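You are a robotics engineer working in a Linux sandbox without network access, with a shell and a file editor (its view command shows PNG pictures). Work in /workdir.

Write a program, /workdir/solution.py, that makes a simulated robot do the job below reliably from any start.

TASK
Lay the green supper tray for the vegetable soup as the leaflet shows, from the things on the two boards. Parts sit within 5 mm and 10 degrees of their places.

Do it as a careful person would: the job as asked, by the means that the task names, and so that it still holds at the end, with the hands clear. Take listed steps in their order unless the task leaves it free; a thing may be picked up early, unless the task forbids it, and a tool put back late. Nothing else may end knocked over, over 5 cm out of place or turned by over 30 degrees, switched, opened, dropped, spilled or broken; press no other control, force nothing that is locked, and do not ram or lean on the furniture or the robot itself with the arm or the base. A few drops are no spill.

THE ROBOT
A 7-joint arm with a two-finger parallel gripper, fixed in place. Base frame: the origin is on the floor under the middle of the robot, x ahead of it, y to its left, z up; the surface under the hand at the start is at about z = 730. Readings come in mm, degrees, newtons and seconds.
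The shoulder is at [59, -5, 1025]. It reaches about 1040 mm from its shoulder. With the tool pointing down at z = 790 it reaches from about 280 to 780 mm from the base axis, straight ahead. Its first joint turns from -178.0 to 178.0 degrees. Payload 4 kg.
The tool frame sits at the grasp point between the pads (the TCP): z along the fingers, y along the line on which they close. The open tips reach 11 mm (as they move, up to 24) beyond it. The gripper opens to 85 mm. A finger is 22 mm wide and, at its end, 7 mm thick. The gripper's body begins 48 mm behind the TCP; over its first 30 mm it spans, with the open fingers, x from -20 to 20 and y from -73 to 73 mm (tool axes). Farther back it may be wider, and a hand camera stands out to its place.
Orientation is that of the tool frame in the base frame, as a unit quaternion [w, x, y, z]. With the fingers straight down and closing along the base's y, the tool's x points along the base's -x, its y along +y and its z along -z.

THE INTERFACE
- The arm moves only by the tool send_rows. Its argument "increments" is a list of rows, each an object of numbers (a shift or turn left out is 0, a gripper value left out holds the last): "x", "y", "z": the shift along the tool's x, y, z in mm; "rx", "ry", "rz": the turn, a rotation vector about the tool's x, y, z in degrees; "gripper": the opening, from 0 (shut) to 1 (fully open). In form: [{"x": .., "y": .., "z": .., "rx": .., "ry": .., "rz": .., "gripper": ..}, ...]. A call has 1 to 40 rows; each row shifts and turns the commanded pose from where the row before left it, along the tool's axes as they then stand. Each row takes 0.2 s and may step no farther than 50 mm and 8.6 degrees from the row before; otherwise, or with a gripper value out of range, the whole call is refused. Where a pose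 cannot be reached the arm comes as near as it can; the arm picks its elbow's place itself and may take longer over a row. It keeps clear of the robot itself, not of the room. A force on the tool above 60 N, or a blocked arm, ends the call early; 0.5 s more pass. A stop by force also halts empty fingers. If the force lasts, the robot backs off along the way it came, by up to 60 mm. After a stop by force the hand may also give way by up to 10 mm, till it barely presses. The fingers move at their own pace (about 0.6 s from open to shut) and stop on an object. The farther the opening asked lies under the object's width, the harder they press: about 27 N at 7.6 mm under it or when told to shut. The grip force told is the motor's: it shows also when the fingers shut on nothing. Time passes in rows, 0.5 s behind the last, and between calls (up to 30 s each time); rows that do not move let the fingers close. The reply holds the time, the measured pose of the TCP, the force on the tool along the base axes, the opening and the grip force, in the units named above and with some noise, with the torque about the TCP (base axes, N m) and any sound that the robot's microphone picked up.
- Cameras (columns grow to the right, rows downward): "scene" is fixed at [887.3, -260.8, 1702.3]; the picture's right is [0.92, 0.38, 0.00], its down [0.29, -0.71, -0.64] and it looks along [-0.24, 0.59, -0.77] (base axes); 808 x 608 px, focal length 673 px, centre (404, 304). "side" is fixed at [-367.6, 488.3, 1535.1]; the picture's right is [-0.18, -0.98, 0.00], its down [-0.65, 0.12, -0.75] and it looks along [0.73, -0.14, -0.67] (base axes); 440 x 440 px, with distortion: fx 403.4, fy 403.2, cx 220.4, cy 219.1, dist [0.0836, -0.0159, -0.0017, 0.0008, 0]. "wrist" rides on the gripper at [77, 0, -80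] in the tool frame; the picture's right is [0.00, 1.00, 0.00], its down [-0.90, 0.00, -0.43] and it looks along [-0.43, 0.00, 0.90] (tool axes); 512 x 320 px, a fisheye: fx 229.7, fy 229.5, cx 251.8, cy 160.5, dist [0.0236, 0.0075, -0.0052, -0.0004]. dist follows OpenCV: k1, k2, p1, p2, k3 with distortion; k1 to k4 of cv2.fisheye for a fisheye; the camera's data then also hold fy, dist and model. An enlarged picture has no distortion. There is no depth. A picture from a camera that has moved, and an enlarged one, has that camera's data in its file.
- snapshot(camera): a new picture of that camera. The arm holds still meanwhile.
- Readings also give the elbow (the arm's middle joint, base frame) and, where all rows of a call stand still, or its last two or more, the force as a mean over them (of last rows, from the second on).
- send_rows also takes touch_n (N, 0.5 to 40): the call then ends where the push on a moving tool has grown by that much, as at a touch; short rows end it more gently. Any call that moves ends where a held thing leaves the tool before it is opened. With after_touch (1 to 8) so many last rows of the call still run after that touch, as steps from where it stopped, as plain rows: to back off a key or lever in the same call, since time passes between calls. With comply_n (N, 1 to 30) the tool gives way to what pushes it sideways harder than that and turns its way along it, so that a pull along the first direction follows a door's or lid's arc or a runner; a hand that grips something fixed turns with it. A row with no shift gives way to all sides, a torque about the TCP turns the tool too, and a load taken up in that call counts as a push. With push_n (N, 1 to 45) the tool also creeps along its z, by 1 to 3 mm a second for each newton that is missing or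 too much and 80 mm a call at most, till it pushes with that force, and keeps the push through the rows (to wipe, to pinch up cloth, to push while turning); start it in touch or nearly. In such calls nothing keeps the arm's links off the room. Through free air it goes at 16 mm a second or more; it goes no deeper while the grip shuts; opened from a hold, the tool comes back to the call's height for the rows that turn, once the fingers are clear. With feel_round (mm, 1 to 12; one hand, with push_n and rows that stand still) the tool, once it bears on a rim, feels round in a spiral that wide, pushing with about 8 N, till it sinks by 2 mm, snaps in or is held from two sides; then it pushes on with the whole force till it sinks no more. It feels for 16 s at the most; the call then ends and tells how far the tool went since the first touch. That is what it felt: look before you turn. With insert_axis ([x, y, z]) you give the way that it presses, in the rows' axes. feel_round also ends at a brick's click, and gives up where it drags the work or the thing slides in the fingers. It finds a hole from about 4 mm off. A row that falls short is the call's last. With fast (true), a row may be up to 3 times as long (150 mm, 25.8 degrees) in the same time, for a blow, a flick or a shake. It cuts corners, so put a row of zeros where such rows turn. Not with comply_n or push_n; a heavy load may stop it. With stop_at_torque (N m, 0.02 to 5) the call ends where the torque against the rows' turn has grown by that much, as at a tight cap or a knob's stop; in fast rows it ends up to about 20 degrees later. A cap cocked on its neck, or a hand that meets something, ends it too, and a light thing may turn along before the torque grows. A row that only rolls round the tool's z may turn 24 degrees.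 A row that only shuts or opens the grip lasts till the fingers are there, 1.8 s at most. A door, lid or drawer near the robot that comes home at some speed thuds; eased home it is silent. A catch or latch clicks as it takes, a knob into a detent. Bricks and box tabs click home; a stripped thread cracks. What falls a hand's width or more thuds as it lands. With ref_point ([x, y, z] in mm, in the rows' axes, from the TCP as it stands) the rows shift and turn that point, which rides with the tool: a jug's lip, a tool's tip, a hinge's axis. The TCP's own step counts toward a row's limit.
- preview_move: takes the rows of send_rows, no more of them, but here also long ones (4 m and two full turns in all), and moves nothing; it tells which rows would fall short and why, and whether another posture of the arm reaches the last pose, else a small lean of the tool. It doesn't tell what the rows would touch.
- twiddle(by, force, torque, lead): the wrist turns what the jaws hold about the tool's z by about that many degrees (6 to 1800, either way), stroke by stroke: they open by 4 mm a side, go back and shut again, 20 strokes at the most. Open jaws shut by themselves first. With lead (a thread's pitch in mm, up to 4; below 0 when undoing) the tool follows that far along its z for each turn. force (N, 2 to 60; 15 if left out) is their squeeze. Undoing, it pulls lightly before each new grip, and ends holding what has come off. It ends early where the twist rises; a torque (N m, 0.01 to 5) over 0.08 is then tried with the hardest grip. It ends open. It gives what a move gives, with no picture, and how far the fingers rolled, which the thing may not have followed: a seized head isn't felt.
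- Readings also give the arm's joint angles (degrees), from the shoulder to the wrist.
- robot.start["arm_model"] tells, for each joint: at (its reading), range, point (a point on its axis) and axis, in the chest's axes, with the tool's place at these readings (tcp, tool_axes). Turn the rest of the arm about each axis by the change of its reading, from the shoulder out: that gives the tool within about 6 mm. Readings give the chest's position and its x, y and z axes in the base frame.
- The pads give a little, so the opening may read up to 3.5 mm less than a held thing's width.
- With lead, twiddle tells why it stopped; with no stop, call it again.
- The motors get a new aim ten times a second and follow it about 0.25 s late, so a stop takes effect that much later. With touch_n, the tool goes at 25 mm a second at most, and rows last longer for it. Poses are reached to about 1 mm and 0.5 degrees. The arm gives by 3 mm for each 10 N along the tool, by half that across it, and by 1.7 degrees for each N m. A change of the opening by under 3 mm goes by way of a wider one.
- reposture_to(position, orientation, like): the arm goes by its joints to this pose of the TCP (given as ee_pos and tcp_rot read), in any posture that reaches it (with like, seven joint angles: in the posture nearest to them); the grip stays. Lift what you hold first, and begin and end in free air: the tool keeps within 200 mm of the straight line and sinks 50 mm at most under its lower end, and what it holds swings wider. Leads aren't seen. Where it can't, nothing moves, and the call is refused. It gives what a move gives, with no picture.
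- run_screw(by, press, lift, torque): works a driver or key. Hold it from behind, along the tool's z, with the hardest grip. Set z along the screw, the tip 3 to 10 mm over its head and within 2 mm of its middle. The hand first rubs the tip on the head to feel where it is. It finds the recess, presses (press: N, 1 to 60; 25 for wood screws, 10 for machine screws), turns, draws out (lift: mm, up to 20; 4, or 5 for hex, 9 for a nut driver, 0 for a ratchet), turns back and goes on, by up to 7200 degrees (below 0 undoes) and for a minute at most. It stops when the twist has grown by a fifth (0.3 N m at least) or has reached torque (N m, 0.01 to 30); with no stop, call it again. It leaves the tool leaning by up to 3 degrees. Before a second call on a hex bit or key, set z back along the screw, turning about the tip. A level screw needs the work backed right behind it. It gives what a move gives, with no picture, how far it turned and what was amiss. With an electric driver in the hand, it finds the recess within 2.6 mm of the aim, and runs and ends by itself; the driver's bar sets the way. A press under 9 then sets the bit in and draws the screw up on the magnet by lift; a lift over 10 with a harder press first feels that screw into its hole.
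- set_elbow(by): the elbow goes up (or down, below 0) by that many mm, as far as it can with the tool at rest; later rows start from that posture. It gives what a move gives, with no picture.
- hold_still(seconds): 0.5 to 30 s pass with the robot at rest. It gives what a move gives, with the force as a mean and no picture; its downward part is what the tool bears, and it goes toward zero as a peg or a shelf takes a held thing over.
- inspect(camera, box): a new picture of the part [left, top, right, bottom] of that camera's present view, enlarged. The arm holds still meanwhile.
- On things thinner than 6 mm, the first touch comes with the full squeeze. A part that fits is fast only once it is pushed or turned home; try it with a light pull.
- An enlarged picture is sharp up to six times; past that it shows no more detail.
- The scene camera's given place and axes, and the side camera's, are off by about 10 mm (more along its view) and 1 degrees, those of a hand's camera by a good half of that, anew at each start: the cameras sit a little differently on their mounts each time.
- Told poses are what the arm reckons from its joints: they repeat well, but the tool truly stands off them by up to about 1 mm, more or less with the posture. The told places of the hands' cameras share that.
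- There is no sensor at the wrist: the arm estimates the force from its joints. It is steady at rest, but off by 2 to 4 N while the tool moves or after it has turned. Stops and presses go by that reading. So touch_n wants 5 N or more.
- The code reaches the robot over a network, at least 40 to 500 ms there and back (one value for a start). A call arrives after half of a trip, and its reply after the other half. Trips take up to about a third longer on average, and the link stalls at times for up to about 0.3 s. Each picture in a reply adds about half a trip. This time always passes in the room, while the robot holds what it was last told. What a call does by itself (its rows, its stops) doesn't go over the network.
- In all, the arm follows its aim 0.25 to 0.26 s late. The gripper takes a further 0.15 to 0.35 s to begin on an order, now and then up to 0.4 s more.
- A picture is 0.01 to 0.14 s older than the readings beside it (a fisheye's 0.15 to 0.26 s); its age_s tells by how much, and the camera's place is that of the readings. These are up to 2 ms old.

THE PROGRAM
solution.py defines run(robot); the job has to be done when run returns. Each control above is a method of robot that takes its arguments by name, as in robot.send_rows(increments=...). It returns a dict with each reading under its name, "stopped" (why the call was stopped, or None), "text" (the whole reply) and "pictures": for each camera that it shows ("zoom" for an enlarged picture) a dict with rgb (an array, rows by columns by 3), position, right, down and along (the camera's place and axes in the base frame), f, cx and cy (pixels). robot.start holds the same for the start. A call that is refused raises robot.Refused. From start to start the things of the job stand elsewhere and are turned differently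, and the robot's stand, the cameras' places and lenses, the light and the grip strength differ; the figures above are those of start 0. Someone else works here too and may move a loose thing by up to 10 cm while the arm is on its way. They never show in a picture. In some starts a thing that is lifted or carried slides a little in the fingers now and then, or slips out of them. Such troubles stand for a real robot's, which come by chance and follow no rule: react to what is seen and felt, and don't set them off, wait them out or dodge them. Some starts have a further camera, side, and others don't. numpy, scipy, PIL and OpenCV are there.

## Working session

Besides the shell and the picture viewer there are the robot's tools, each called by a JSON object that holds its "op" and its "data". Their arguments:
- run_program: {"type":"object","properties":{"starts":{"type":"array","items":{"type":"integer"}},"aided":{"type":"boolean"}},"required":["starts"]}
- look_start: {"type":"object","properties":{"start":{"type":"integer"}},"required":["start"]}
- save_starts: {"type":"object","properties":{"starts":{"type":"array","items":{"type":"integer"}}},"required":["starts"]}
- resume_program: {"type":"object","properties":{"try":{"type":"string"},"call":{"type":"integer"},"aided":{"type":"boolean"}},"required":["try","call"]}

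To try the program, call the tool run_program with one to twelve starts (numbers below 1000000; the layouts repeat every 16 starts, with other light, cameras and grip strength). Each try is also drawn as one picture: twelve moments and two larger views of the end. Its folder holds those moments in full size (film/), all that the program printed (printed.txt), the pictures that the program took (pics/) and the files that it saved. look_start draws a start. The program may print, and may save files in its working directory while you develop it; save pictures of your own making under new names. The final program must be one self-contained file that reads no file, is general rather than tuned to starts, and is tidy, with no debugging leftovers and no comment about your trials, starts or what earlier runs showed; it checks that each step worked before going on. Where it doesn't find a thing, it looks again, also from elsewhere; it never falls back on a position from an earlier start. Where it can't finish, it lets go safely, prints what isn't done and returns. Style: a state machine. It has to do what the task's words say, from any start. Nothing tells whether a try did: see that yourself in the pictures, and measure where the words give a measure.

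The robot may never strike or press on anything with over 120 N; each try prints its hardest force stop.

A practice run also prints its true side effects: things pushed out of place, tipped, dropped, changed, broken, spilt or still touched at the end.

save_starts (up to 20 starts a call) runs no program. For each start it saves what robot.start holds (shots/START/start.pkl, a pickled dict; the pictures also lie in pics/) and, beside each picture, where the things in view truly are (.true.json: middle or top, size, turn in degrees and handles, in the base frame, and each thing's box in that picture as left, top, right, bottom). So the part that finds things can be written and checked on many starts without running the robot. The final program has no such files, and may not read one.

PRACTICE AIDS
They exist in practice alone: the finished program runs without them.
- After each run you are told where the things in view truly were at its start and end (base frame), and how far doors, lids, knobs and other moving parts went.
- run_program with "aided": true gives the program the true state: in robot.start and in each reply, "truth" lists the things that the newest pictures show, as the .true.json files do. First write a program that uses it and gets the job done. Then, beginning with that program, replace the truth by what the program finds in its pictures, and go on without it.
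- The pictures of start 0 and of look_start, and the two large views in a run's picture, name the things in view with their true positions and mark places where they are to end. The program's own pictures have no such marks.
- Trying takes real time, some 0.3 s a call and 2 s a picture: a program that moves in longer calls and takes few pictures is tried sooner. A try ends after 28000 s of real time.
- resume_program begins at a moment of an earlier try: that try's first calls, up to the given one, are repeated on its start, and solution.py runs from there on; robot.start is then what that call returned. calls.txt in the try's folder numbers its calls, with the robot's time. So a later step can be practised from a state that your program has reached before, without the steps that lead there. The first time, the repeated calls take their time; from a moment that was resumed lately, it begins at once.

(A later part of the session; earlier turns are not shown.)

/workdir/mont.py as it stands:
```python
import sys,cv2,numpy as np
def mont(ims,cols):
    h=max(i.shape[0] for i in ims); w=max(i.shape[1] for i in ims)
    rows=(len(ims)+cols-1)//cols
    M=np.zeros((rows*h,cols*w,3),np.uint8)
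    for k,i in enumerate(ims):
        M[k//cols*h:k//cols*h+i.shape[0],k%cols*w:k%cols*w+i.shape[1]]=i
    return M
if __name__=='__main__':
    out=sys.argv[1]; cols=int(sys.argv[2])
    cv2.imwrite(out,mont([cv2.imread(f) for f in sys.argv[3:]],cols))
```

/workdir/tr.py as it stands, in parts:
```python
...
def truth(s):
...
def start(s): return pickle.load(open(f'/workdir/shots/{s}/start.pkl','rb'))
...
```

{"op": "run_program", "data": {"starts": [1,3], "aided": true}}

```text
start 1: the program ran to its end; ended at 5 s after 11 calls; force stops 0; side effects: none; picture: runs/003_start1/film.png
truly, at the start (base frame, mm): green supper tray middle [469.0, -71.0, 738.0], turned -91.0 degrees; cruet block middle [568.0, -379.0, 752.0], turned -88.0 degrees; olive oil cruet middle [692.0, -252.0, 788.0], turned 132.0 degrees; salt pot middle [671.0, -417.0, 760.0], turned -116.0 degrees; pepper pot middle [393.0, -309.0, 769.0], turned 60.0 degrees; almond oil cruet middle [494.0, -384.0, 797.0], turned 59.0 degrees; yellow saucer middle [576.0, 406.0, 749.0], turned 4.0 degrees; yellow bowl middle [639.0, 248.0, 757.0], turned -177.0 degrees; toast rack middle [461.0, 217.0, 754.0], turned -153.0 degrees; toast half middle [416.0, -486.0, 768.0], turned -88.0 degrees; toast half middle [452.0, -485.0, 768.0], turned -88.0 degrees; toast half middle [488.0, -484.0, 768.0], turned -88.0 degrees; yellow spoon middle [406.0, 359.0, 750.0], turned -87.0 degrees; beech board middle [479.0, 307.0, 734.0], turned -87.0 degrees; soup bowl middle [744.0, 69.0, 758.0], turned -90.0 degrees; soup spoon middle [745.0, 42.0, 768.0], turned -93.0 degrees
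truly, at the end (base frame, mm): green supper tray middle [469.0, -71.0, 738.0], turned -91.0 degrees; cruet block middle [568.0, -379.0, 752.0], turned -88.0 degrees; olive oil cruet middle [692.0, -252.0, 788.0], turned 132.0 degrees; salt pot middle [671.0, -417.0, 760.0], turned -116.0 degrees; pepper pot middle [393.0, -309.0, 769.0], turned 60.0 degrees; almond oil cruet middle [494.0, -384.0, 797.0], turned 59.0 degrees; yellow saucer middle [576.0, 406.0, 749.0], turned 4.0 degrees; yellow bowl middle [639.0, 248.0, 757.0], turned -177.0 degrees; toast rack middle [461.0, 217.0, 754.0], turned -153.0 degrees; toast half middle [416.0, -486.0, 768.0], turned -88.0 degrees; toast half middle [452.0, -485.0, 768.0], turned -88.0 degrees; toast half middle [488.0, -484.0, 768.0], turned -88.0 degrees; yellow spoon middle [406.0, 359.0, 750.0], turned -87.0 degrees; beech board middle [479.0, 307.0, 734.0], turned -87.0 degrees; soup bowl middle [744.0, 69.0, 758.0], turned -90.0 degrees; soup spoon middle [745.0, 42.0, 768.0], turned -93.0 degrees

start 3: the program ran to its end; ended at 4 s after 11 calls; force stops 0; side effects: none; picture: runs/003_start3/film.png
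truly, at the start (base frame, mm): green supper tray middle [453.0, 407.0, 738.0], turned -43.0 degrees; cruet block middle [712.0, 224.0, 752.0], turned -45.0 degrees; olive oil cruet middle [561.0, 139.0, 797.0], turned -157.0 degrees; salt pot middle [582.0, 60.0, 760.0], turned -179.0 degrees; pepper pot middle [612.0, 217.0, 769.0], turned -75.0 degrees; almond oil cruet middle [757.0, 442.0, 788.0], turned 148.0 degrees; yellow saucer middle [192.0, 725.0, 749.0], turned -159.0 degrees; yellow bowl middle [396.0, 690.0, 757.0], turned -46.0 degrees; toast rack middle [195.0, 517.0, 754.0], turned -22.0 degrees; toast half middle [675.0, 42.0, 768.0], turned -45.0 degrees; toast half middle [701.0, 67.0, 768.0], turned -45.0 degrees; toast half middle [726.0, 93.0, 768.0], turned -45.0 degrees; yellow spoon middle [130.0, 620.0, 750.0], turned -46.0 degrees; beech board middle [680.0, 157.0, 742.0], turned -45.0 degrees; soup bowl middle [875.0, -6.0, 758.0], turned -57.0 degrees
truly, at the end (base frame, mm): green supper tray middle [453.0, 407.0, 738.0], turned -43.0 degrees; cruet block middle [712.0, 224.0, 752.0], turned -45.0 degrees; olive oil cruet middle [561.0, 139.0, 797.0], turned -157.0 degrees; salt pot middle [582.0, 60.0, 760.0], turned -179.0 degrees; pepper pot middle [612.0, 217.0, 769.0], turned -75.0 degrees; almond oil cruet middle [757.0, 442.0, 788.0], turned 148.0 degrees; yellow saucer middle [192.0, 725.0, 749.0], turned -159.0 degrees; yellow bowl middle [396.0, 690.0, 757.0], turned -46.0 degrees; toast rack middle [195.0, 517.0, 754.0], turned -22.0 degrees; toast half middle [675.0, 42.0, 768.0], turned -45.0 degrees; toast half middle [701.0, 67.0, 768.0], turned -45.0 degrees; toast half middle [726.0, 93.0, 768.0], turned -45.0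 degrees; yellow spoon middle [130.0, 620.0, 750.0], turned -46.0 degrees; beech board middle [680.0, 157.0, 742.0], turned -45.0 degrees; soup bowl middle [875.0, -6.0, 758.0], turned -57.0 degrees
```

```bash
cd /workdir; python3 mont.py viz/a.png 2 runs/003_start3/pics/001_zoom.png runs/003_start1/pics/001_zoom.png; python3 - <<'E'
import cv2,numpy as np,json
# stitch the 9 zoom tiles of start 3 into one large pinhole picture
import glob
fs=sorted(glob.glob('/workdir/runs/003_start3/pics/*zoom.json'))
for f in fs[:3]: print(open(f).read())
ref=json.load(open('/workdir/runs/003_start3/pics/000_scene.json'))
def K(c): return np.array([[c['f'],0,c['cx']],[0,c['f'],c['cy']],[0,0,1]])
def R(c): return np.array([c['right'],c['down'],c['along']])
S=np.array([[5,0,-480*5],[0,5,-105*5],[0,0,1.]])
M=np.zeros((290*5,330*5,3),np.uint8)
for f in fs[2:]:
    c=json.load(open(f)); im=cv2.imread(f[:-4]+'png')
    H=S@K(ref)@R(ref)@R(c).T@np.linalg.inv(K(c))
    w=cv2.warpPerspective(im,H,M.shape[1::-1],flags=cv2.INTER_CUBIC); m=cv2.warpPerspective(np.full(im.shape[:2],255,np.uint8),H,M.shape[1::-1])==255
    m=cv2.erode(m.astype(np.uint8),np.ones((5,5)))>0
    M[m]=w[m]
cv2.imwrite('/workdir/viz/leaf.png',M)
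E
```

```text
{"position": [544.6, -531.7, 1590.3], "right": [0.9924, -0.123, 0.0], "down": [-0.0832, -0.6716, -0.7362], "along": [0.0905, 0.7306, -0.6768], "f": 4403.6, "cx": -1274.1, "cy": 115.5, "age_s": 0.116}
{"position": [544.6, -531.7, 1590.3], "right": [0.9924, -0.123, 0.0], "down": [-0.0832, -0.6716, -0.7362], "along": [0.0905, 0.7306, -0.6768], "f": 1601.3, "cx": -85.2, "cy": 428.9, "age_s": 0.102}
{"position": [544.6, -531.7, 1590.3], "right": [0.9924, -0.123, 0.0], "down": [-0.0832, -0.6716, -0.7362], "along": [0.0905, 0.7306, -0.6768], "f": 4077.4, "cx": -409.5, "cy": 1092.1, "age_s": 0.078}
```

View /workdir/viz/leaf.png

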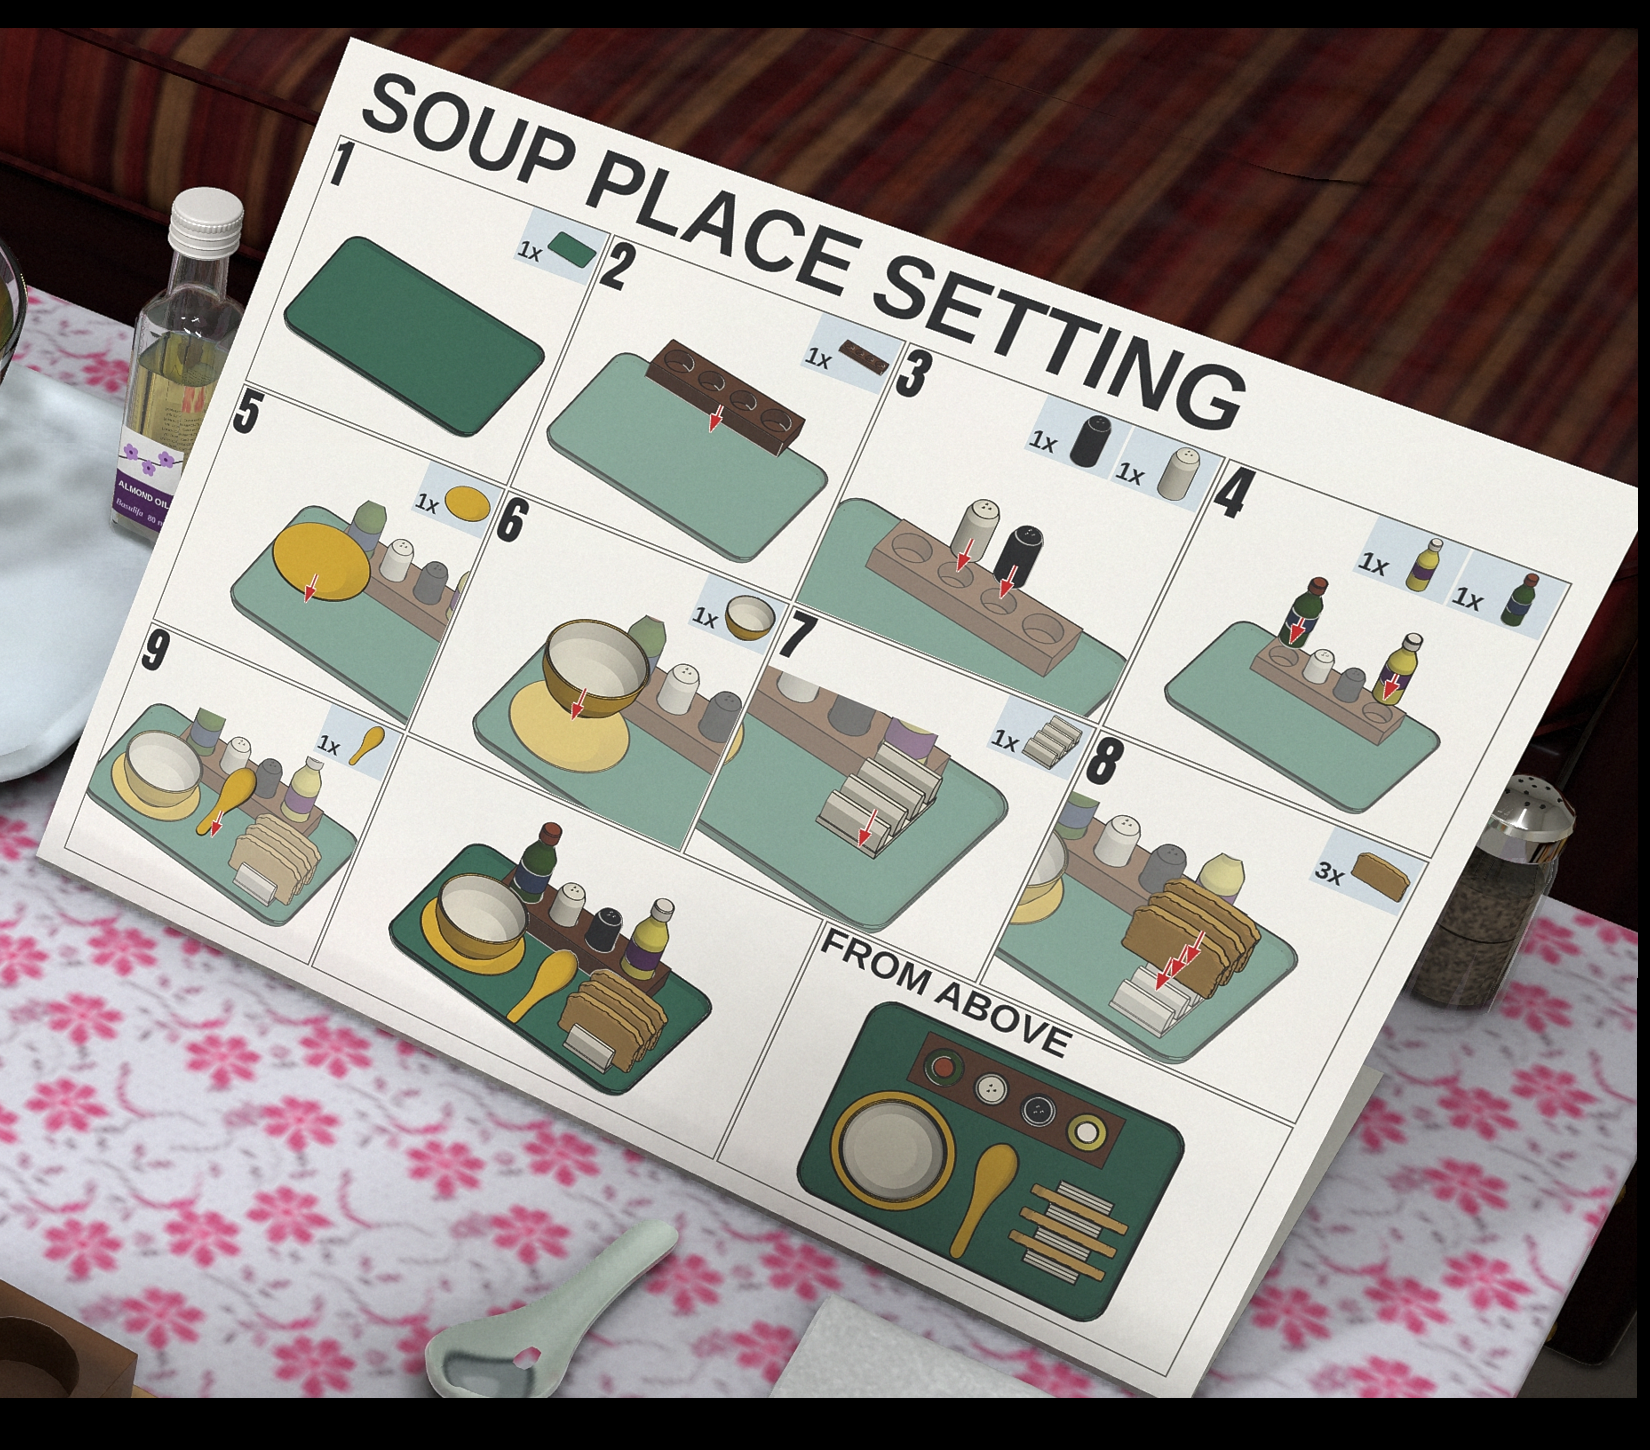

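View /workdir/viz/a.png

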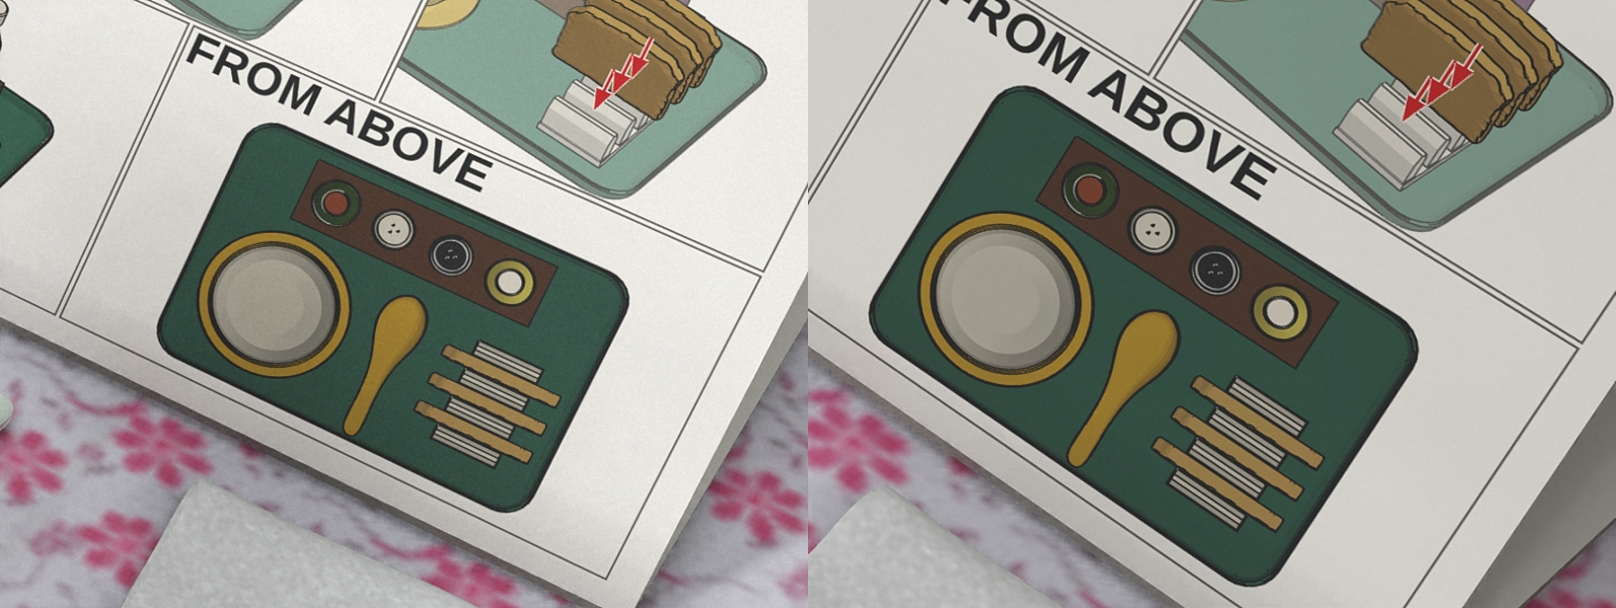

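```bash
cd /workdir; cat > plan.py <<'E'
import cv2,numpy as np
from scipy.ndimage import map_coordinates
outs=[]
for f,c0 in [('runs/003_start3/pics/001_zoom.png',[(255,113),(640,282),(520,524),(145,345)]),('runs/003_start1/pics/001_zoom.png',[(200,73),(620,340),(445,598),(50,325)])]:
    im=cv2.imread(f); g=im.astype(float).mean(2); c0=np.array(c0,float); lines=[]
    for i in range(4):
        a,b=c0[i],c0[(i+1)%4]; d=(b-a)/np.linalg.norm(b-a); n=np.array([d[1],-d[0]]); P=[]
        for t in np.linspace(.18,.82,60):
            s=np.arange(-12,9,.1); p=a+(b-a)*t+s[:,None]*n
            v=map_coordinates(g,p[:,::-1].T,order=1)
            k=np.argmax(v>(v.max()+v.min())/2); P.append(p[k])
        P=np.array(P,np.float32); vx,vy,x,y=cv2.fitLine(P,cv2.DIST_HUBER,0,.01,.01).ravel(); lines.append(np.cross([x,y,1],[x+vx,y+vy,1]))
    C=np.array([np.cross(lines[i-1],lines[i]) for i in range(4)]); C=C[:,:2]/C[:,2:]
    m=0.6
    D=np.array([(-160-m,107.5+m),(160+m,107.5+m),(160+m,-107.5-m),(-160-m,-107.5-m)])
    k=4.5; px=np.c_[(D[:,0]+170)*k,(115-D[:,1])*k]
    H=cv2.getPerspectiveTransform(C.astype(np.float32),px.astype(np.float32))
    w=cv2.warpPerspective(im,H,(int(340*k),int(230*k)),flags=cv2.INTER_CUBIC); outs.append(w)
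w=(np.mean(outs,0)*1.3).clip(0,255).astype(np.uint8); cv2.imwrite('viz/plan_raw.png',w)
for x in range(-160,161,10):
    cv2.line(w,(int((x+170)*k),0),(int((x+170)*k),12 if x%50 else 1100),(255,255,0),1)
for y in range(-110,111,10):
    cv2.line(w,(0,int((115-y)*k)),(12 if y%50 else 1600,int((115-y)*k)),(255,255,0),1)
cv2.imwrite('viz/plan.png',w)
E
python3 plan.py
```

```text
(no output)
```

View /workdir/viz/plan.png

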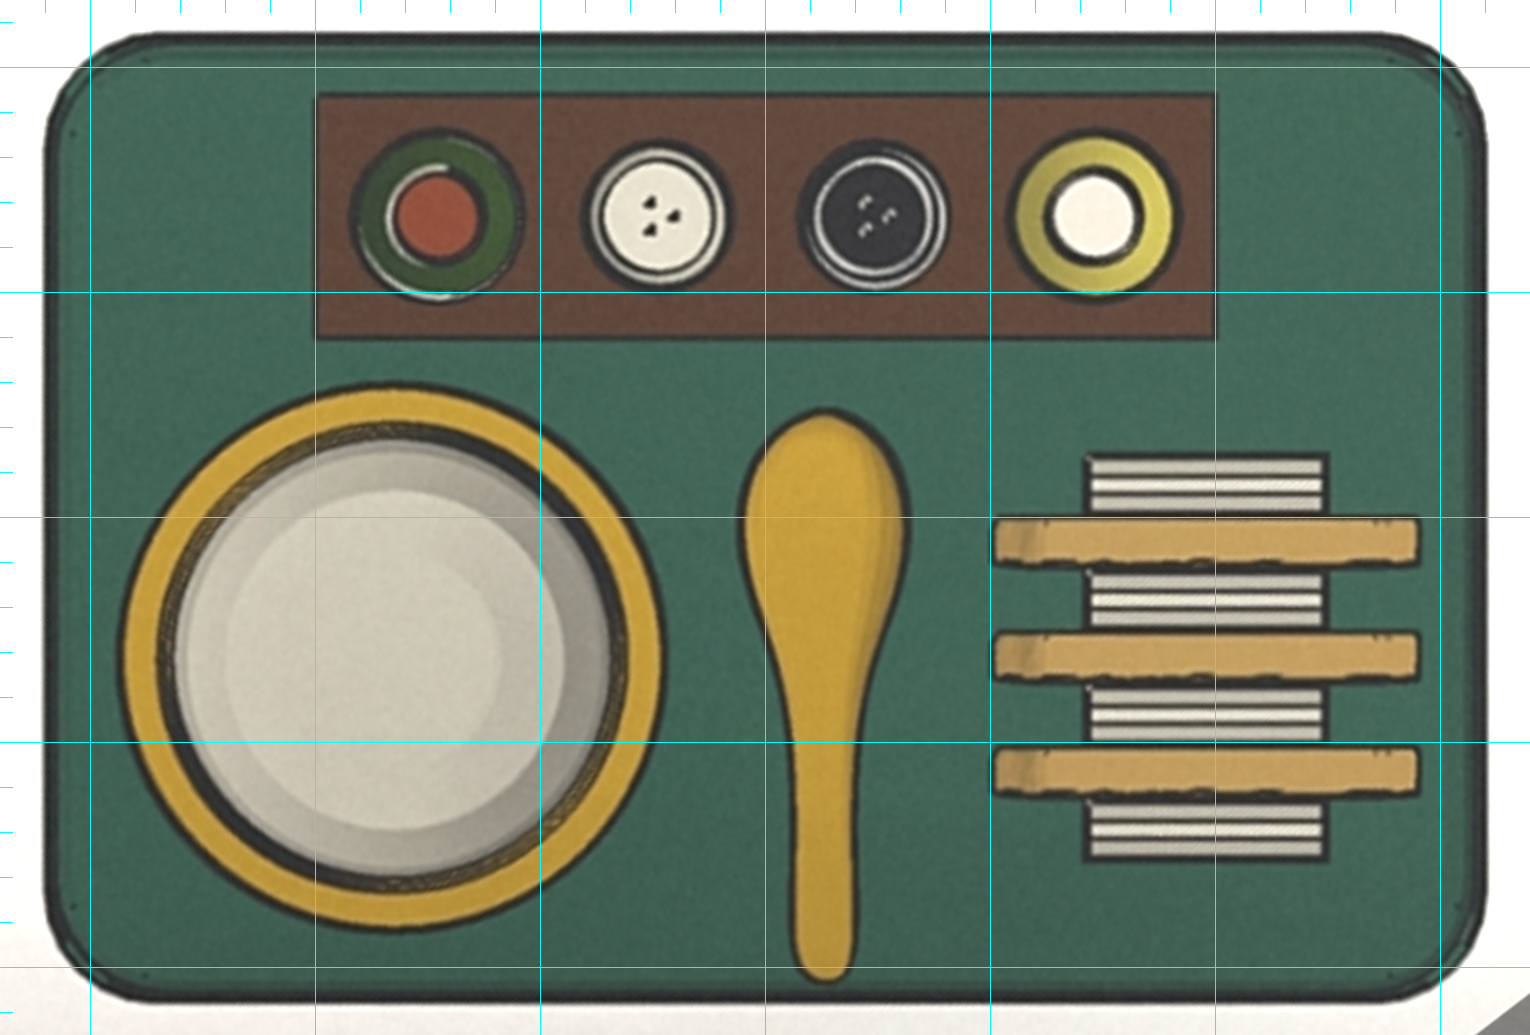

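{"op": "look_start", "data": {"start": 9}}

```text
time: 0.0
ee_pos: [535.1, -1.1, 972.7]
tcp_rot: [-0.001, 0.0, 1.0, 0.0]
contact_force: [0.0, 0.0, 0.0]
moment: [0.0, 0.0, 0.0]
finger_gap: 85.1
grasp_force: 0.0
joint angles: [-37.8, 45.1, -72.3, 84.9, 43.0, 81.3, 144.2]
elbow: [285.9, -187.9, 1325.9]
chest position: [-0.0, -0.1, 1024.7]
chest axes: [[1.0, 0.0004, 0.0], [-0.0004, 1.0, 0.0], [0.0, 0.0, 1.0]]
pictures: runs/004_start9/pics/000_scene.png, runs/004_start9/pics/000_wrist.png, runs/004_start9/pics/000_side.png
```

View /workdir/runs/004_start9/pics/000_scene.png

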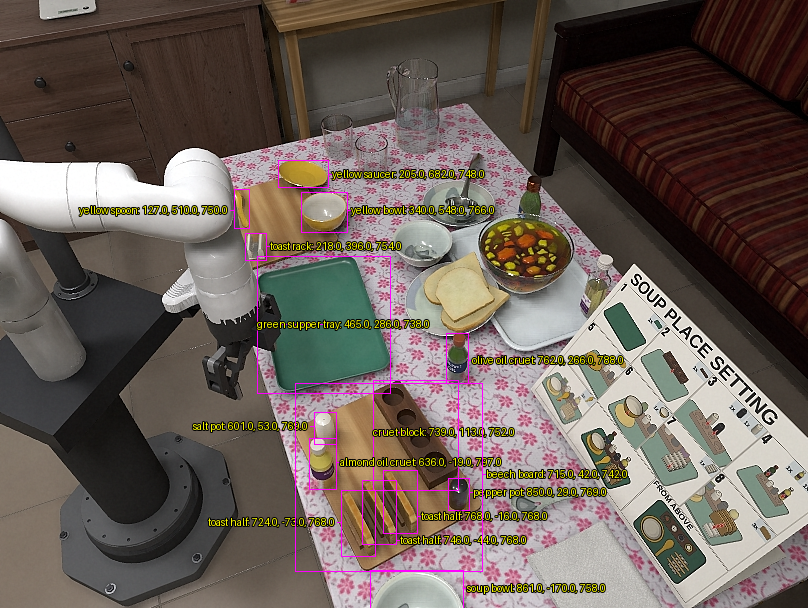

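```bash
cd /workdir; python3 mont.py viz/a.png 2 runs/002_start0/pics/006_zoom.png runs/002_start0/pics/007_zoom.png; python3 mont.py viz/w.png 3 shots/{0,1,2,3,4,5,6,7,8,9,10,11}/pics/000_wrist.png; for s in 0 1 2 3 4 5 6 7; do cat shots/$s/pics/000_wrist.json; echo; done
```

```text
{"position": [351.6, 166.4, 1084.1], "right": [-0.0027, 1.0, -0.0006], "down": [0.9021, 0.0027, 0.4316], "along": [0.4316, 0.0006, -0.9021], "f": 229.7, "cx": 251.8, "cy": 160.5, "fy": 229.5, "dist": [0.0236, 0.0075, -0.0052, -0.0004], "model": "fisheye", "age_s": 0.221}
{"position": [410.1, 212.1, 1102.0], "right": [0.0021, 1.0, -0.0008], "down": [0.9026, -0.0016, 0.4305], "along": [0.4305, -0.0017, -0.9026], "f": 229.7, "cx": 251.8, "cy": 160.5, "fy": 229.5, "dist": [0.0236, 0.0075, -0.0052, -0.0004], "model": "fisheye", "age_s": 0.244}
{"position": [355.7, -155.6, 1136.0], "right": [0.0003, 1.0, -0.0], "down": [0.9023, -0.0003, 0.4312], "along": [0.4312, -0.0002, -0.9023], "f": 229.7, "cx": 251.8, "cy": 160.5, "fy": 229.5, "dist": [0.0236, 0.0075, -0.0052, -0.0004], "model": "fisheye", "age_s": 0.174}
{"position": [457.7, 95.4, 1094.8], "right": [-0.0004, 1.0, 0.0004], "down": [0.9024, 0.0002, 0.4309], "along": [0.4309, 0.0005, -0.9024], "f": 229.7, "cx": 251.8, "cy": 160.5, "fy": 229.5, "dist": [0.0236, 0.0075, -0.0052, -0.0004], "model": "fisheye", "age_s": 0.249}
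{"position": [-23.3, 419.7, 1103.4], "right": [-0.0018, 1.0, -0.001], "down": [0.9029, 0.002, 0.4299], "along": [0.4299, -0.0002, -0.9029], "f": 229.7, "cx": 251.8, "cy": 160.5, "fy": 229.5, "dist": [0.0236, 0.0075, -0.0052, -0.0004], "model": "fisheye", "age_s": 0.183}
{"position": [219.9, 351.8, 1132.0], "right": [-0.0005, 1.0, 0.0003], "down": [0.9031, 0.0003, 0.4295], "along": [0.4295, 0.0004, -0.9031], "f": 229.7, "cx": 251.8, "cy": 160.5, "fy": 229.5, "dist": [0.0236, 0.0075, -0.0052, -0.0004], "model": "fisheye", "age_s": 0.197}
{"position": [443.7, 153.0, 1045.7], "right": [-0.0036, 1.0, 0.0007], "down": [0.9035, 0.003, 0.4286], "along": [0.4286, 0.0021, -0.9035], "f": 229.7, "cx": 251.8, "cy": 160.5, "fy": 229.5, "dist": [0.0236, 0.0075, -0.0052, -0.0004], "model": "fisheye", "age_s": 0.203}
{"position": [212.8, 356.7, 1108.9], "right": [-0.0017, 1.0, 0.0005], "down": [0.9027, 0.0013, 0.4303], "along": [0.4303, 0.0012, -0.9027], "f": 229.7, "cx": 251.8, "cy": 160.5, "fy": 229.5, "dist": [0.0236, 0.0075, -0.0052, -0.0004], "model": "fisheye", "age_s": 0.261}
```

View /workdir/viz/a.png

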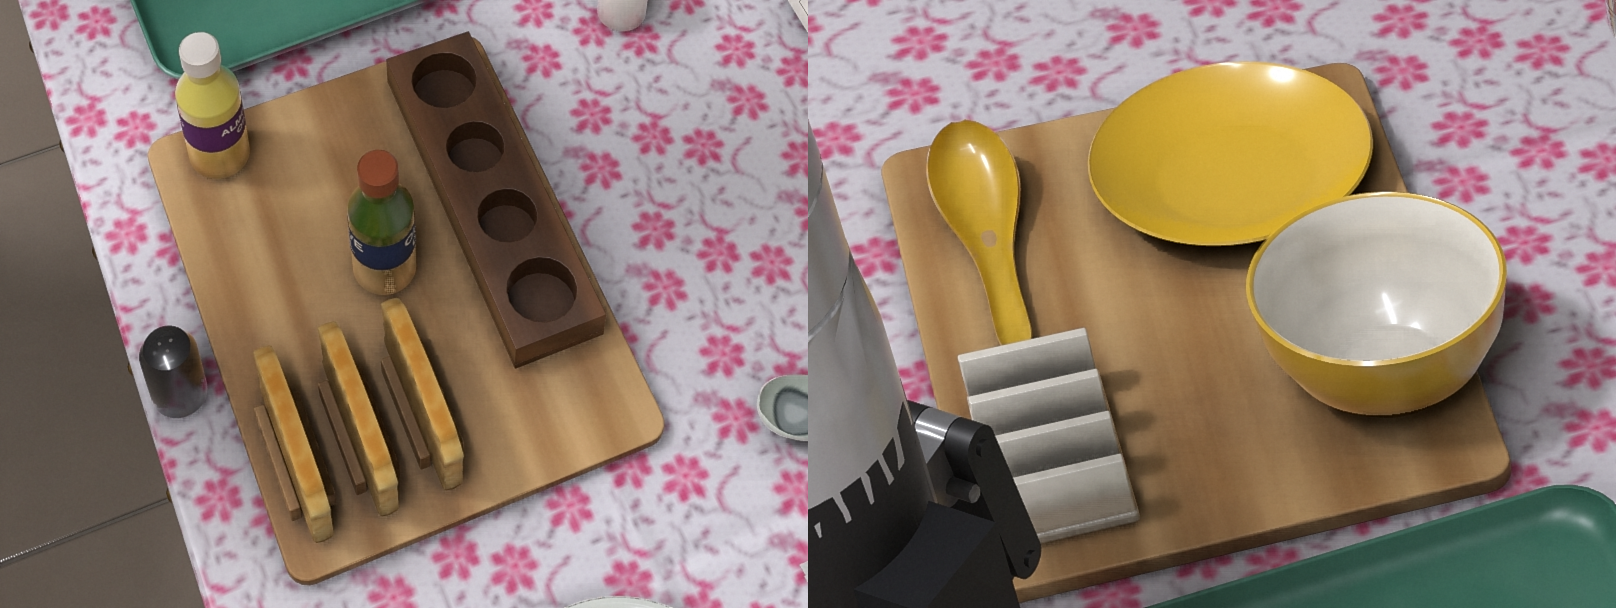

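View /workdir/viz/w.png

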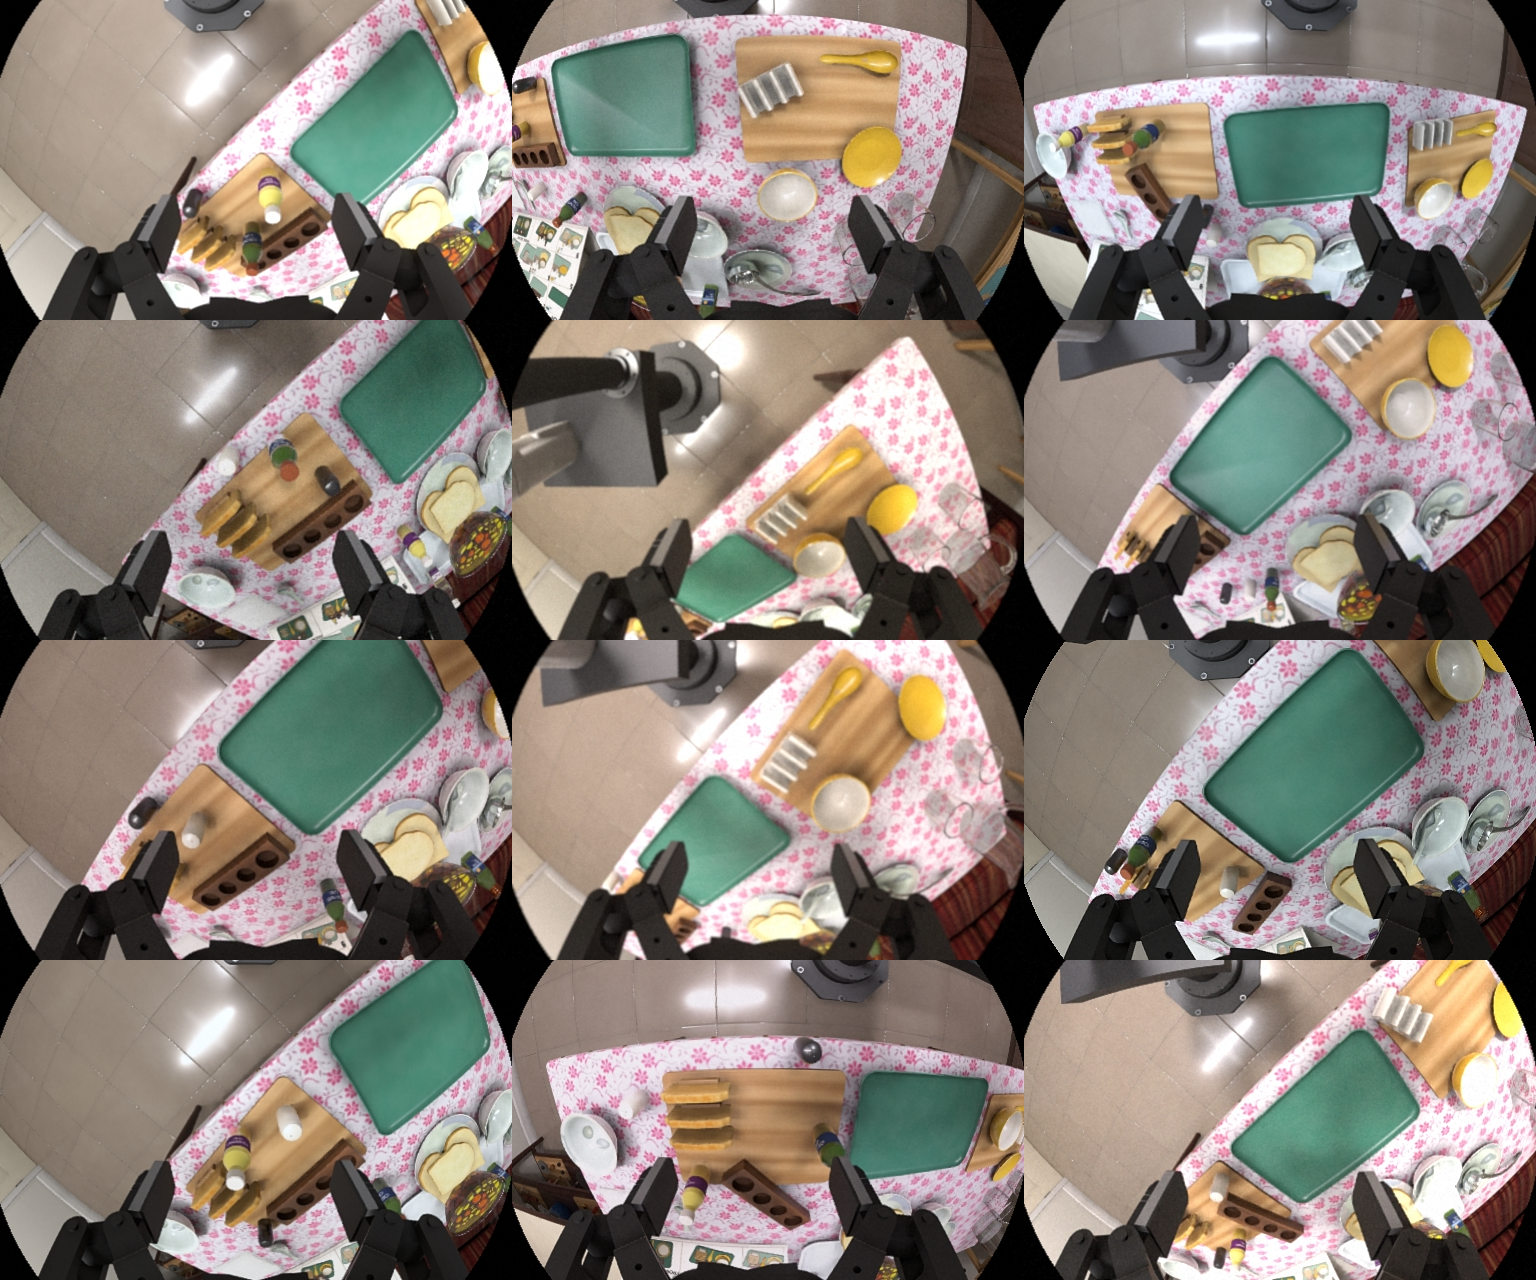

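```bash
cd /workdir
cat > solution.py <<'E'
import numpy as np, time, pickle
from scipy.spatial.transform import Rotation as Rot
def pose(r):
    q=r['tcp_rot']; return np.array(r['ee_pos'],float), Rot.from_quat([q[1],q[2],q[3],q[0]]).as_matrix()
def down(yaw,pitch=0,roll=0):
    return Rot.from_euler('z',yaw,degrees=True).as_matrix()@np.diag([-1.,1,-1])@Rot.from_euler('YX',[pitch,roll],degrees=True).as_matrix()
def rows(p,R,p1,R1,g=None,step=40):
    rv=Rot.from_matrix(R.T@R1).as_rotvec(); n=max(1,int(np.ceil(max(np.linalg.norm(p1-p)/step,np.degrees(np.linalg.norm(rv))/8))))
    out=[]
    for i in range(n):
        Ri=R@Rot.from_rotvec(rv*i/n).as_matrix(); d=Ri.T@(p1-p)/n; a=np.degrees(rv)/n
        row=dict(x=d[0],y=d[1],z=d[2],rx=a[0],ry=a[1],rz=a[2])
        if g is not None: row['gripper']=g
        out.append({k:float(v) for k,v in row.items()})
    return out
def run(robot):
    print(robot.start.keys()); print(robot.start['truth'][:2])
    p,R=pose(robot.start)
    def go(p1,R1,g=None,**kw):
        nonlocal p,R
        p1=np.array(p1,float); t=time.time()
        rw=rows(p,R,p1,R1,g)
        r=robot.send_rows(increments=rw,**kw)
        pm,Rm=pose(r); p,R=p1,R1
        print('n',len(rw),'t',r['time'],'real',round(time.time()-t,2),'err',np.round(pm-p1,2),np.round(Rot.from_matrix(R1.T@Rm).as_rotvec(degrees=True),2),r['joint angles'],r['elbow'],r['contact_force'],r['finger_gap'],r['stopped'],list(r['pictures']))
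        return r
    r=go([461,402,950],down(45)); print(r['text']); print({k:v for k,v in r.items() if k not in('pictures','text','truth')})
    print(robot.preview_move(increments=[dict(rz=170.),dict(rz=170.)]))
    print(robot.preview_move(increments=[dict(x=-100.),dict(x=-100.),dict(x=-100.),dict(x=-100.)]))
    t=time.time(); z=robot.inspect(camera='wrist',box=[128,40,384,200]); print(time.time()-t,z['text'],{k:v for k,v in z['pictures']['zoom'].items() if k!='rgb'},z['pictures']['zoom']['rgb'].shape)
    z=robot.inspect(camera='wrist',box=[0,0,512,320]); print(z['text'],{k:v for k,v in z['pictures']['zoom'].items() if k!='rgb'})
    z=robot.inspect(camera='wrist',box=[156,120,356,320]); print(z['text'],{k:v for k,v in z['pictures']['zoom'].items() if k!='rgb'})
    t=time.time(); z=robot.snapshot(camera='wrist'); print(time.time()-t,z['text'])
    def hand():
        c=robot.start['pictures']['scene']; d=p+[0,0,70]-c['position']; u=c['cx']+c['f']*(d@c['right'])/(d@c['along']); v=c['cy']+c['f']*(d@c['down'])/(d@c['along'])
        robot.inspect(camera='scene',box=[int(u-130),int(v-100),int(u+130),int(v+100)])
    go([500,300,900],down(35,0,0),0.2); hand()
    go([500,300,900],down(-55,0,0),0.2); hand()
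    go([500,300,900],down(125,0,0),1); hand()
    go([500,300,900],down(45,0,0),1)
    go([680,157,950],down(45)); robot.inspect(camera='wrist',box=[128,20,384,200])
    go([250,600,950],down(45)); robot.inspect(camera='wrist',box=[128,20,384,200])
    go([461,402,800],down(45),0)
    r=go([461,402,740],down(45),0,touch_n=6); print(r['text'])
    r=robot.hold_still(seconds=1); print(r['text'])
    r=robot.send_rows(increments=[dict(z=-20.)]); print(r['text'])
E
```

```text
(no output)
```

{"op": "run_program", "data": {"starts": [0], "aided": true}}

```text
start 0: the program ran to its end; ended at 43 s after 22 calls; force stops 0; side effects: none; picture: runs/005_start0/film.png
truly, at the start (base frame, mm): green supper tray middle [461.0, 402.0, 738.0], turned -43.0 degrees; cruet block middle [712.0, 224.0, 752.0], turned -45.0 degrees; olive oil cruet middle [672.0, 162.0, 797.0], turned 30.0 degrees; salt pot middle [735.0, 386.0, 760.0], turned -116.0 degrees; pepper pot middle [597.0, 55.0, 760.0], turned 72.0 degrees; almond oil cruet middle [551.0, 191.0, 797.0], turned -171.0 degrees; yellow saucer middle [192.0, 694.0, 749.0], turned -48.0 degrees; yellow bowl middle [312.0, 612.0, 766.0], turned -43.0 degrees; toast rack middle [211.0, 513.0, 754.0], turned 42.0 degrees; toast half middle [675.0, 42.0, 768.0], turned -45.0 degrees; toast half middle [701.0, 67.0, 768.0], turned -45.0 degrees; toast half middle [726.0, 93.0, 768.0], turned -45.0 degrees; yellow spoon middle [122.0, 610.0, 750.0], turned -48.0 degrees; beech board middle [680.0, 157.0, 742.0], turned -45.0 degrees
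truly, at the end (base frame, mm): green supper tray middle [461.0, 402.0, 738.0], turned -43.0 degrees; cruet block middle [712.0, 224.0, 752.0], turned -45.0 degrees; olive oil cruet middle [672.0, 162.0, 797.0], turned 30.0 degrees; salt pot middle [735.0, 386.0, 760.0], turned -116.0 degrees; pepper pot middle [597.0, 55.0, 760.0], turned 72.0 degrees; almond oil cruet middle [551.0, 191.0, 797.0], turned -171.0 degrees; yellow saucer middle [192.0, 694.0, 749.0], turned -48.0 degrees; yellow bowl middle [312.0, 612.0, 766.0], turned -43.0 degrees; toast rack middle [211.0, 513.0, 754.0], turned 42.0 degrees; toast half middle [675.0, 42.0, 768.0], turned -45.0 degrees; toast half middle [701.0, 67.0, 768.0], turned -45.0 degrees; toast half middle [726.0, 93.0, 768.0], turned -45.0 degrees; yellow spoon middle [122.0, 610.0, 750.0], turned -48.0 degrees; bread plate middle [657.0, 538.0, 749.0], turned -45.0 degrees; soup spoon middle [567.0, 628.0, 768.0], turned -48.0 degrees; bread slice middle [675.0, 544.0, 769.0]
6 None []
n 23 t 19.1 real 2.07 err [0.2 0.4 0.2] [ 0.1  -0.05  0.44] [48.1, 38.6, 24.1, 81.6, -16.6, 63.3, -76.6] [240.8, 192.9, 1352.0] [0.1, -1.6, -4.6] 85.1 None []
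n 11 t 22.9 real 1.28 err [0.1 0.2 0.1] [ 0.15 -0.06 -0.03] [59.1, 42.7, 44.9, 82.3, -31.0, 67.7, -145.1] [214.1, 243.9, 1331.0] [0.5, -1.8, -3.9] 85.1 None []
n 6 t 25.2 real 0.89 err [-0.8  0.2 -1. ] [-0.11 -0.04 -0.03] [28.1, 53.9, 41.8, 46.1, -32.6, 88.7, -134.3] [365.1, 154.9, 1270.0] [-1.4, -1.7, -3.0] 85.1 None []
n 16 t 33.0 real 2.98 err [ 2.2  2.6 -0.8] [ 0.04 -1.6  -1.16] [95.0, 77.4, 117.2, 52.0, -96.9, 117.5, -175.6] [39.0, 412.1, 1111.1] [0.1, 0.6, -2.1] 85.1 None []
n 9 t 36.4 real 1.28 err [-0.3  1.1 -0.3] [-0.26  0.02 -0.13] [79.4, 80.0, 92.6, 79.9, -80.8, 94.5, -133.9] [147.9, 405.9, 1092.1] [-0.1, -1.9, -1.9] 0.0 None []
n 2 t 39.5 real 1.52 err [ 0.3  0.7 17.9] [ 0.    0.   -0.03] [79.6, 83.4, 90.2, 81.0, -83.5, 91.3, -133.5] [147.1, 410.2, 1066.9] [-0.2, 0.6, 1.3] 0.0 stopped in row 2: the force on the tool changed by as much as was asked; the commanded pose now lies on the row's line, as far along as the tool got []
time: 39.5
ee_pos: [461.3, 402.7, 757.9]
tcp_rot: [0.0, -0.383, 0.924, 0.0]
contact_force: [-0.2, 0.6, 1.3]
moment: [-0.35, 0.05, -0.28]
finger_gap: 0.0
grasp_force: 22.0
joint angles: [79.6, 83.4, 90.2, 81.0, -83.5, 91.3, -133.5]
elbow: [147.1, 410.2, 1066.9]
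joints allow a turn about the tool's z of: [40.0, -310.0]
chest position: [0.1, -0.0, 1024.6]
chest axes: [[1.0, 0.0, 0.0], [0.0, 1.0, 0.0], [0.0, 0.0, 1.0]]
stopped in row 2: the force on the tool changed by as much as was asked; the commanded pose now lies on the row's line, as far along as the tool got
time: 41.4
ee_pos: [461.3, 402.9, 757.9]
tcp_rot: [0.0, -0.383, 0.924, 0.0]
contact_force: [0.4, 0.7, 0.3]
mean force: [0.13, 0.62, 0.4]
moment: [-0.28, 0.08, -0.29]
finger_gap: 0.0
grasp_force: 21.7
joint angles: [79.6, 83.4, 90.2, 81.0, -83.6, 91.2, -133.5]
elbow: [147.1, 410.2, 1066.9]
chest position: [0.1, -0.0, 1024.6]
chest axes: [[1.0, 0.0, 0.0], [0.0, 1.0, 0.0], [0.0, 0.0, 1.0]]
time: 42.5
ee_pos: [461.0, 402.6, 777.9]
tcp_rot: [0.0, -0.383, 0.924, 0.001]
contact_force: [0.8, 0.8, -1.2]
moment: [-0.15, 0.18, -0.12]
finger_gap: 0.0
grasp_force: 21.9
joint angles: [79.6, 81.4, 90.9, 80.7, -81.7, 92.2, -133.7]
elbow: [147.0, 407.9, 1081.2]
joints allow a turn about the tool's z of: [40.0, -360.0]
chest position: [0.1, -0.0, 1024.6]
chest axes: [[1.0, 0.0, 0.0], [0.0, 1.0, 0.0], [0.0, 0.0, 1.0]]
```

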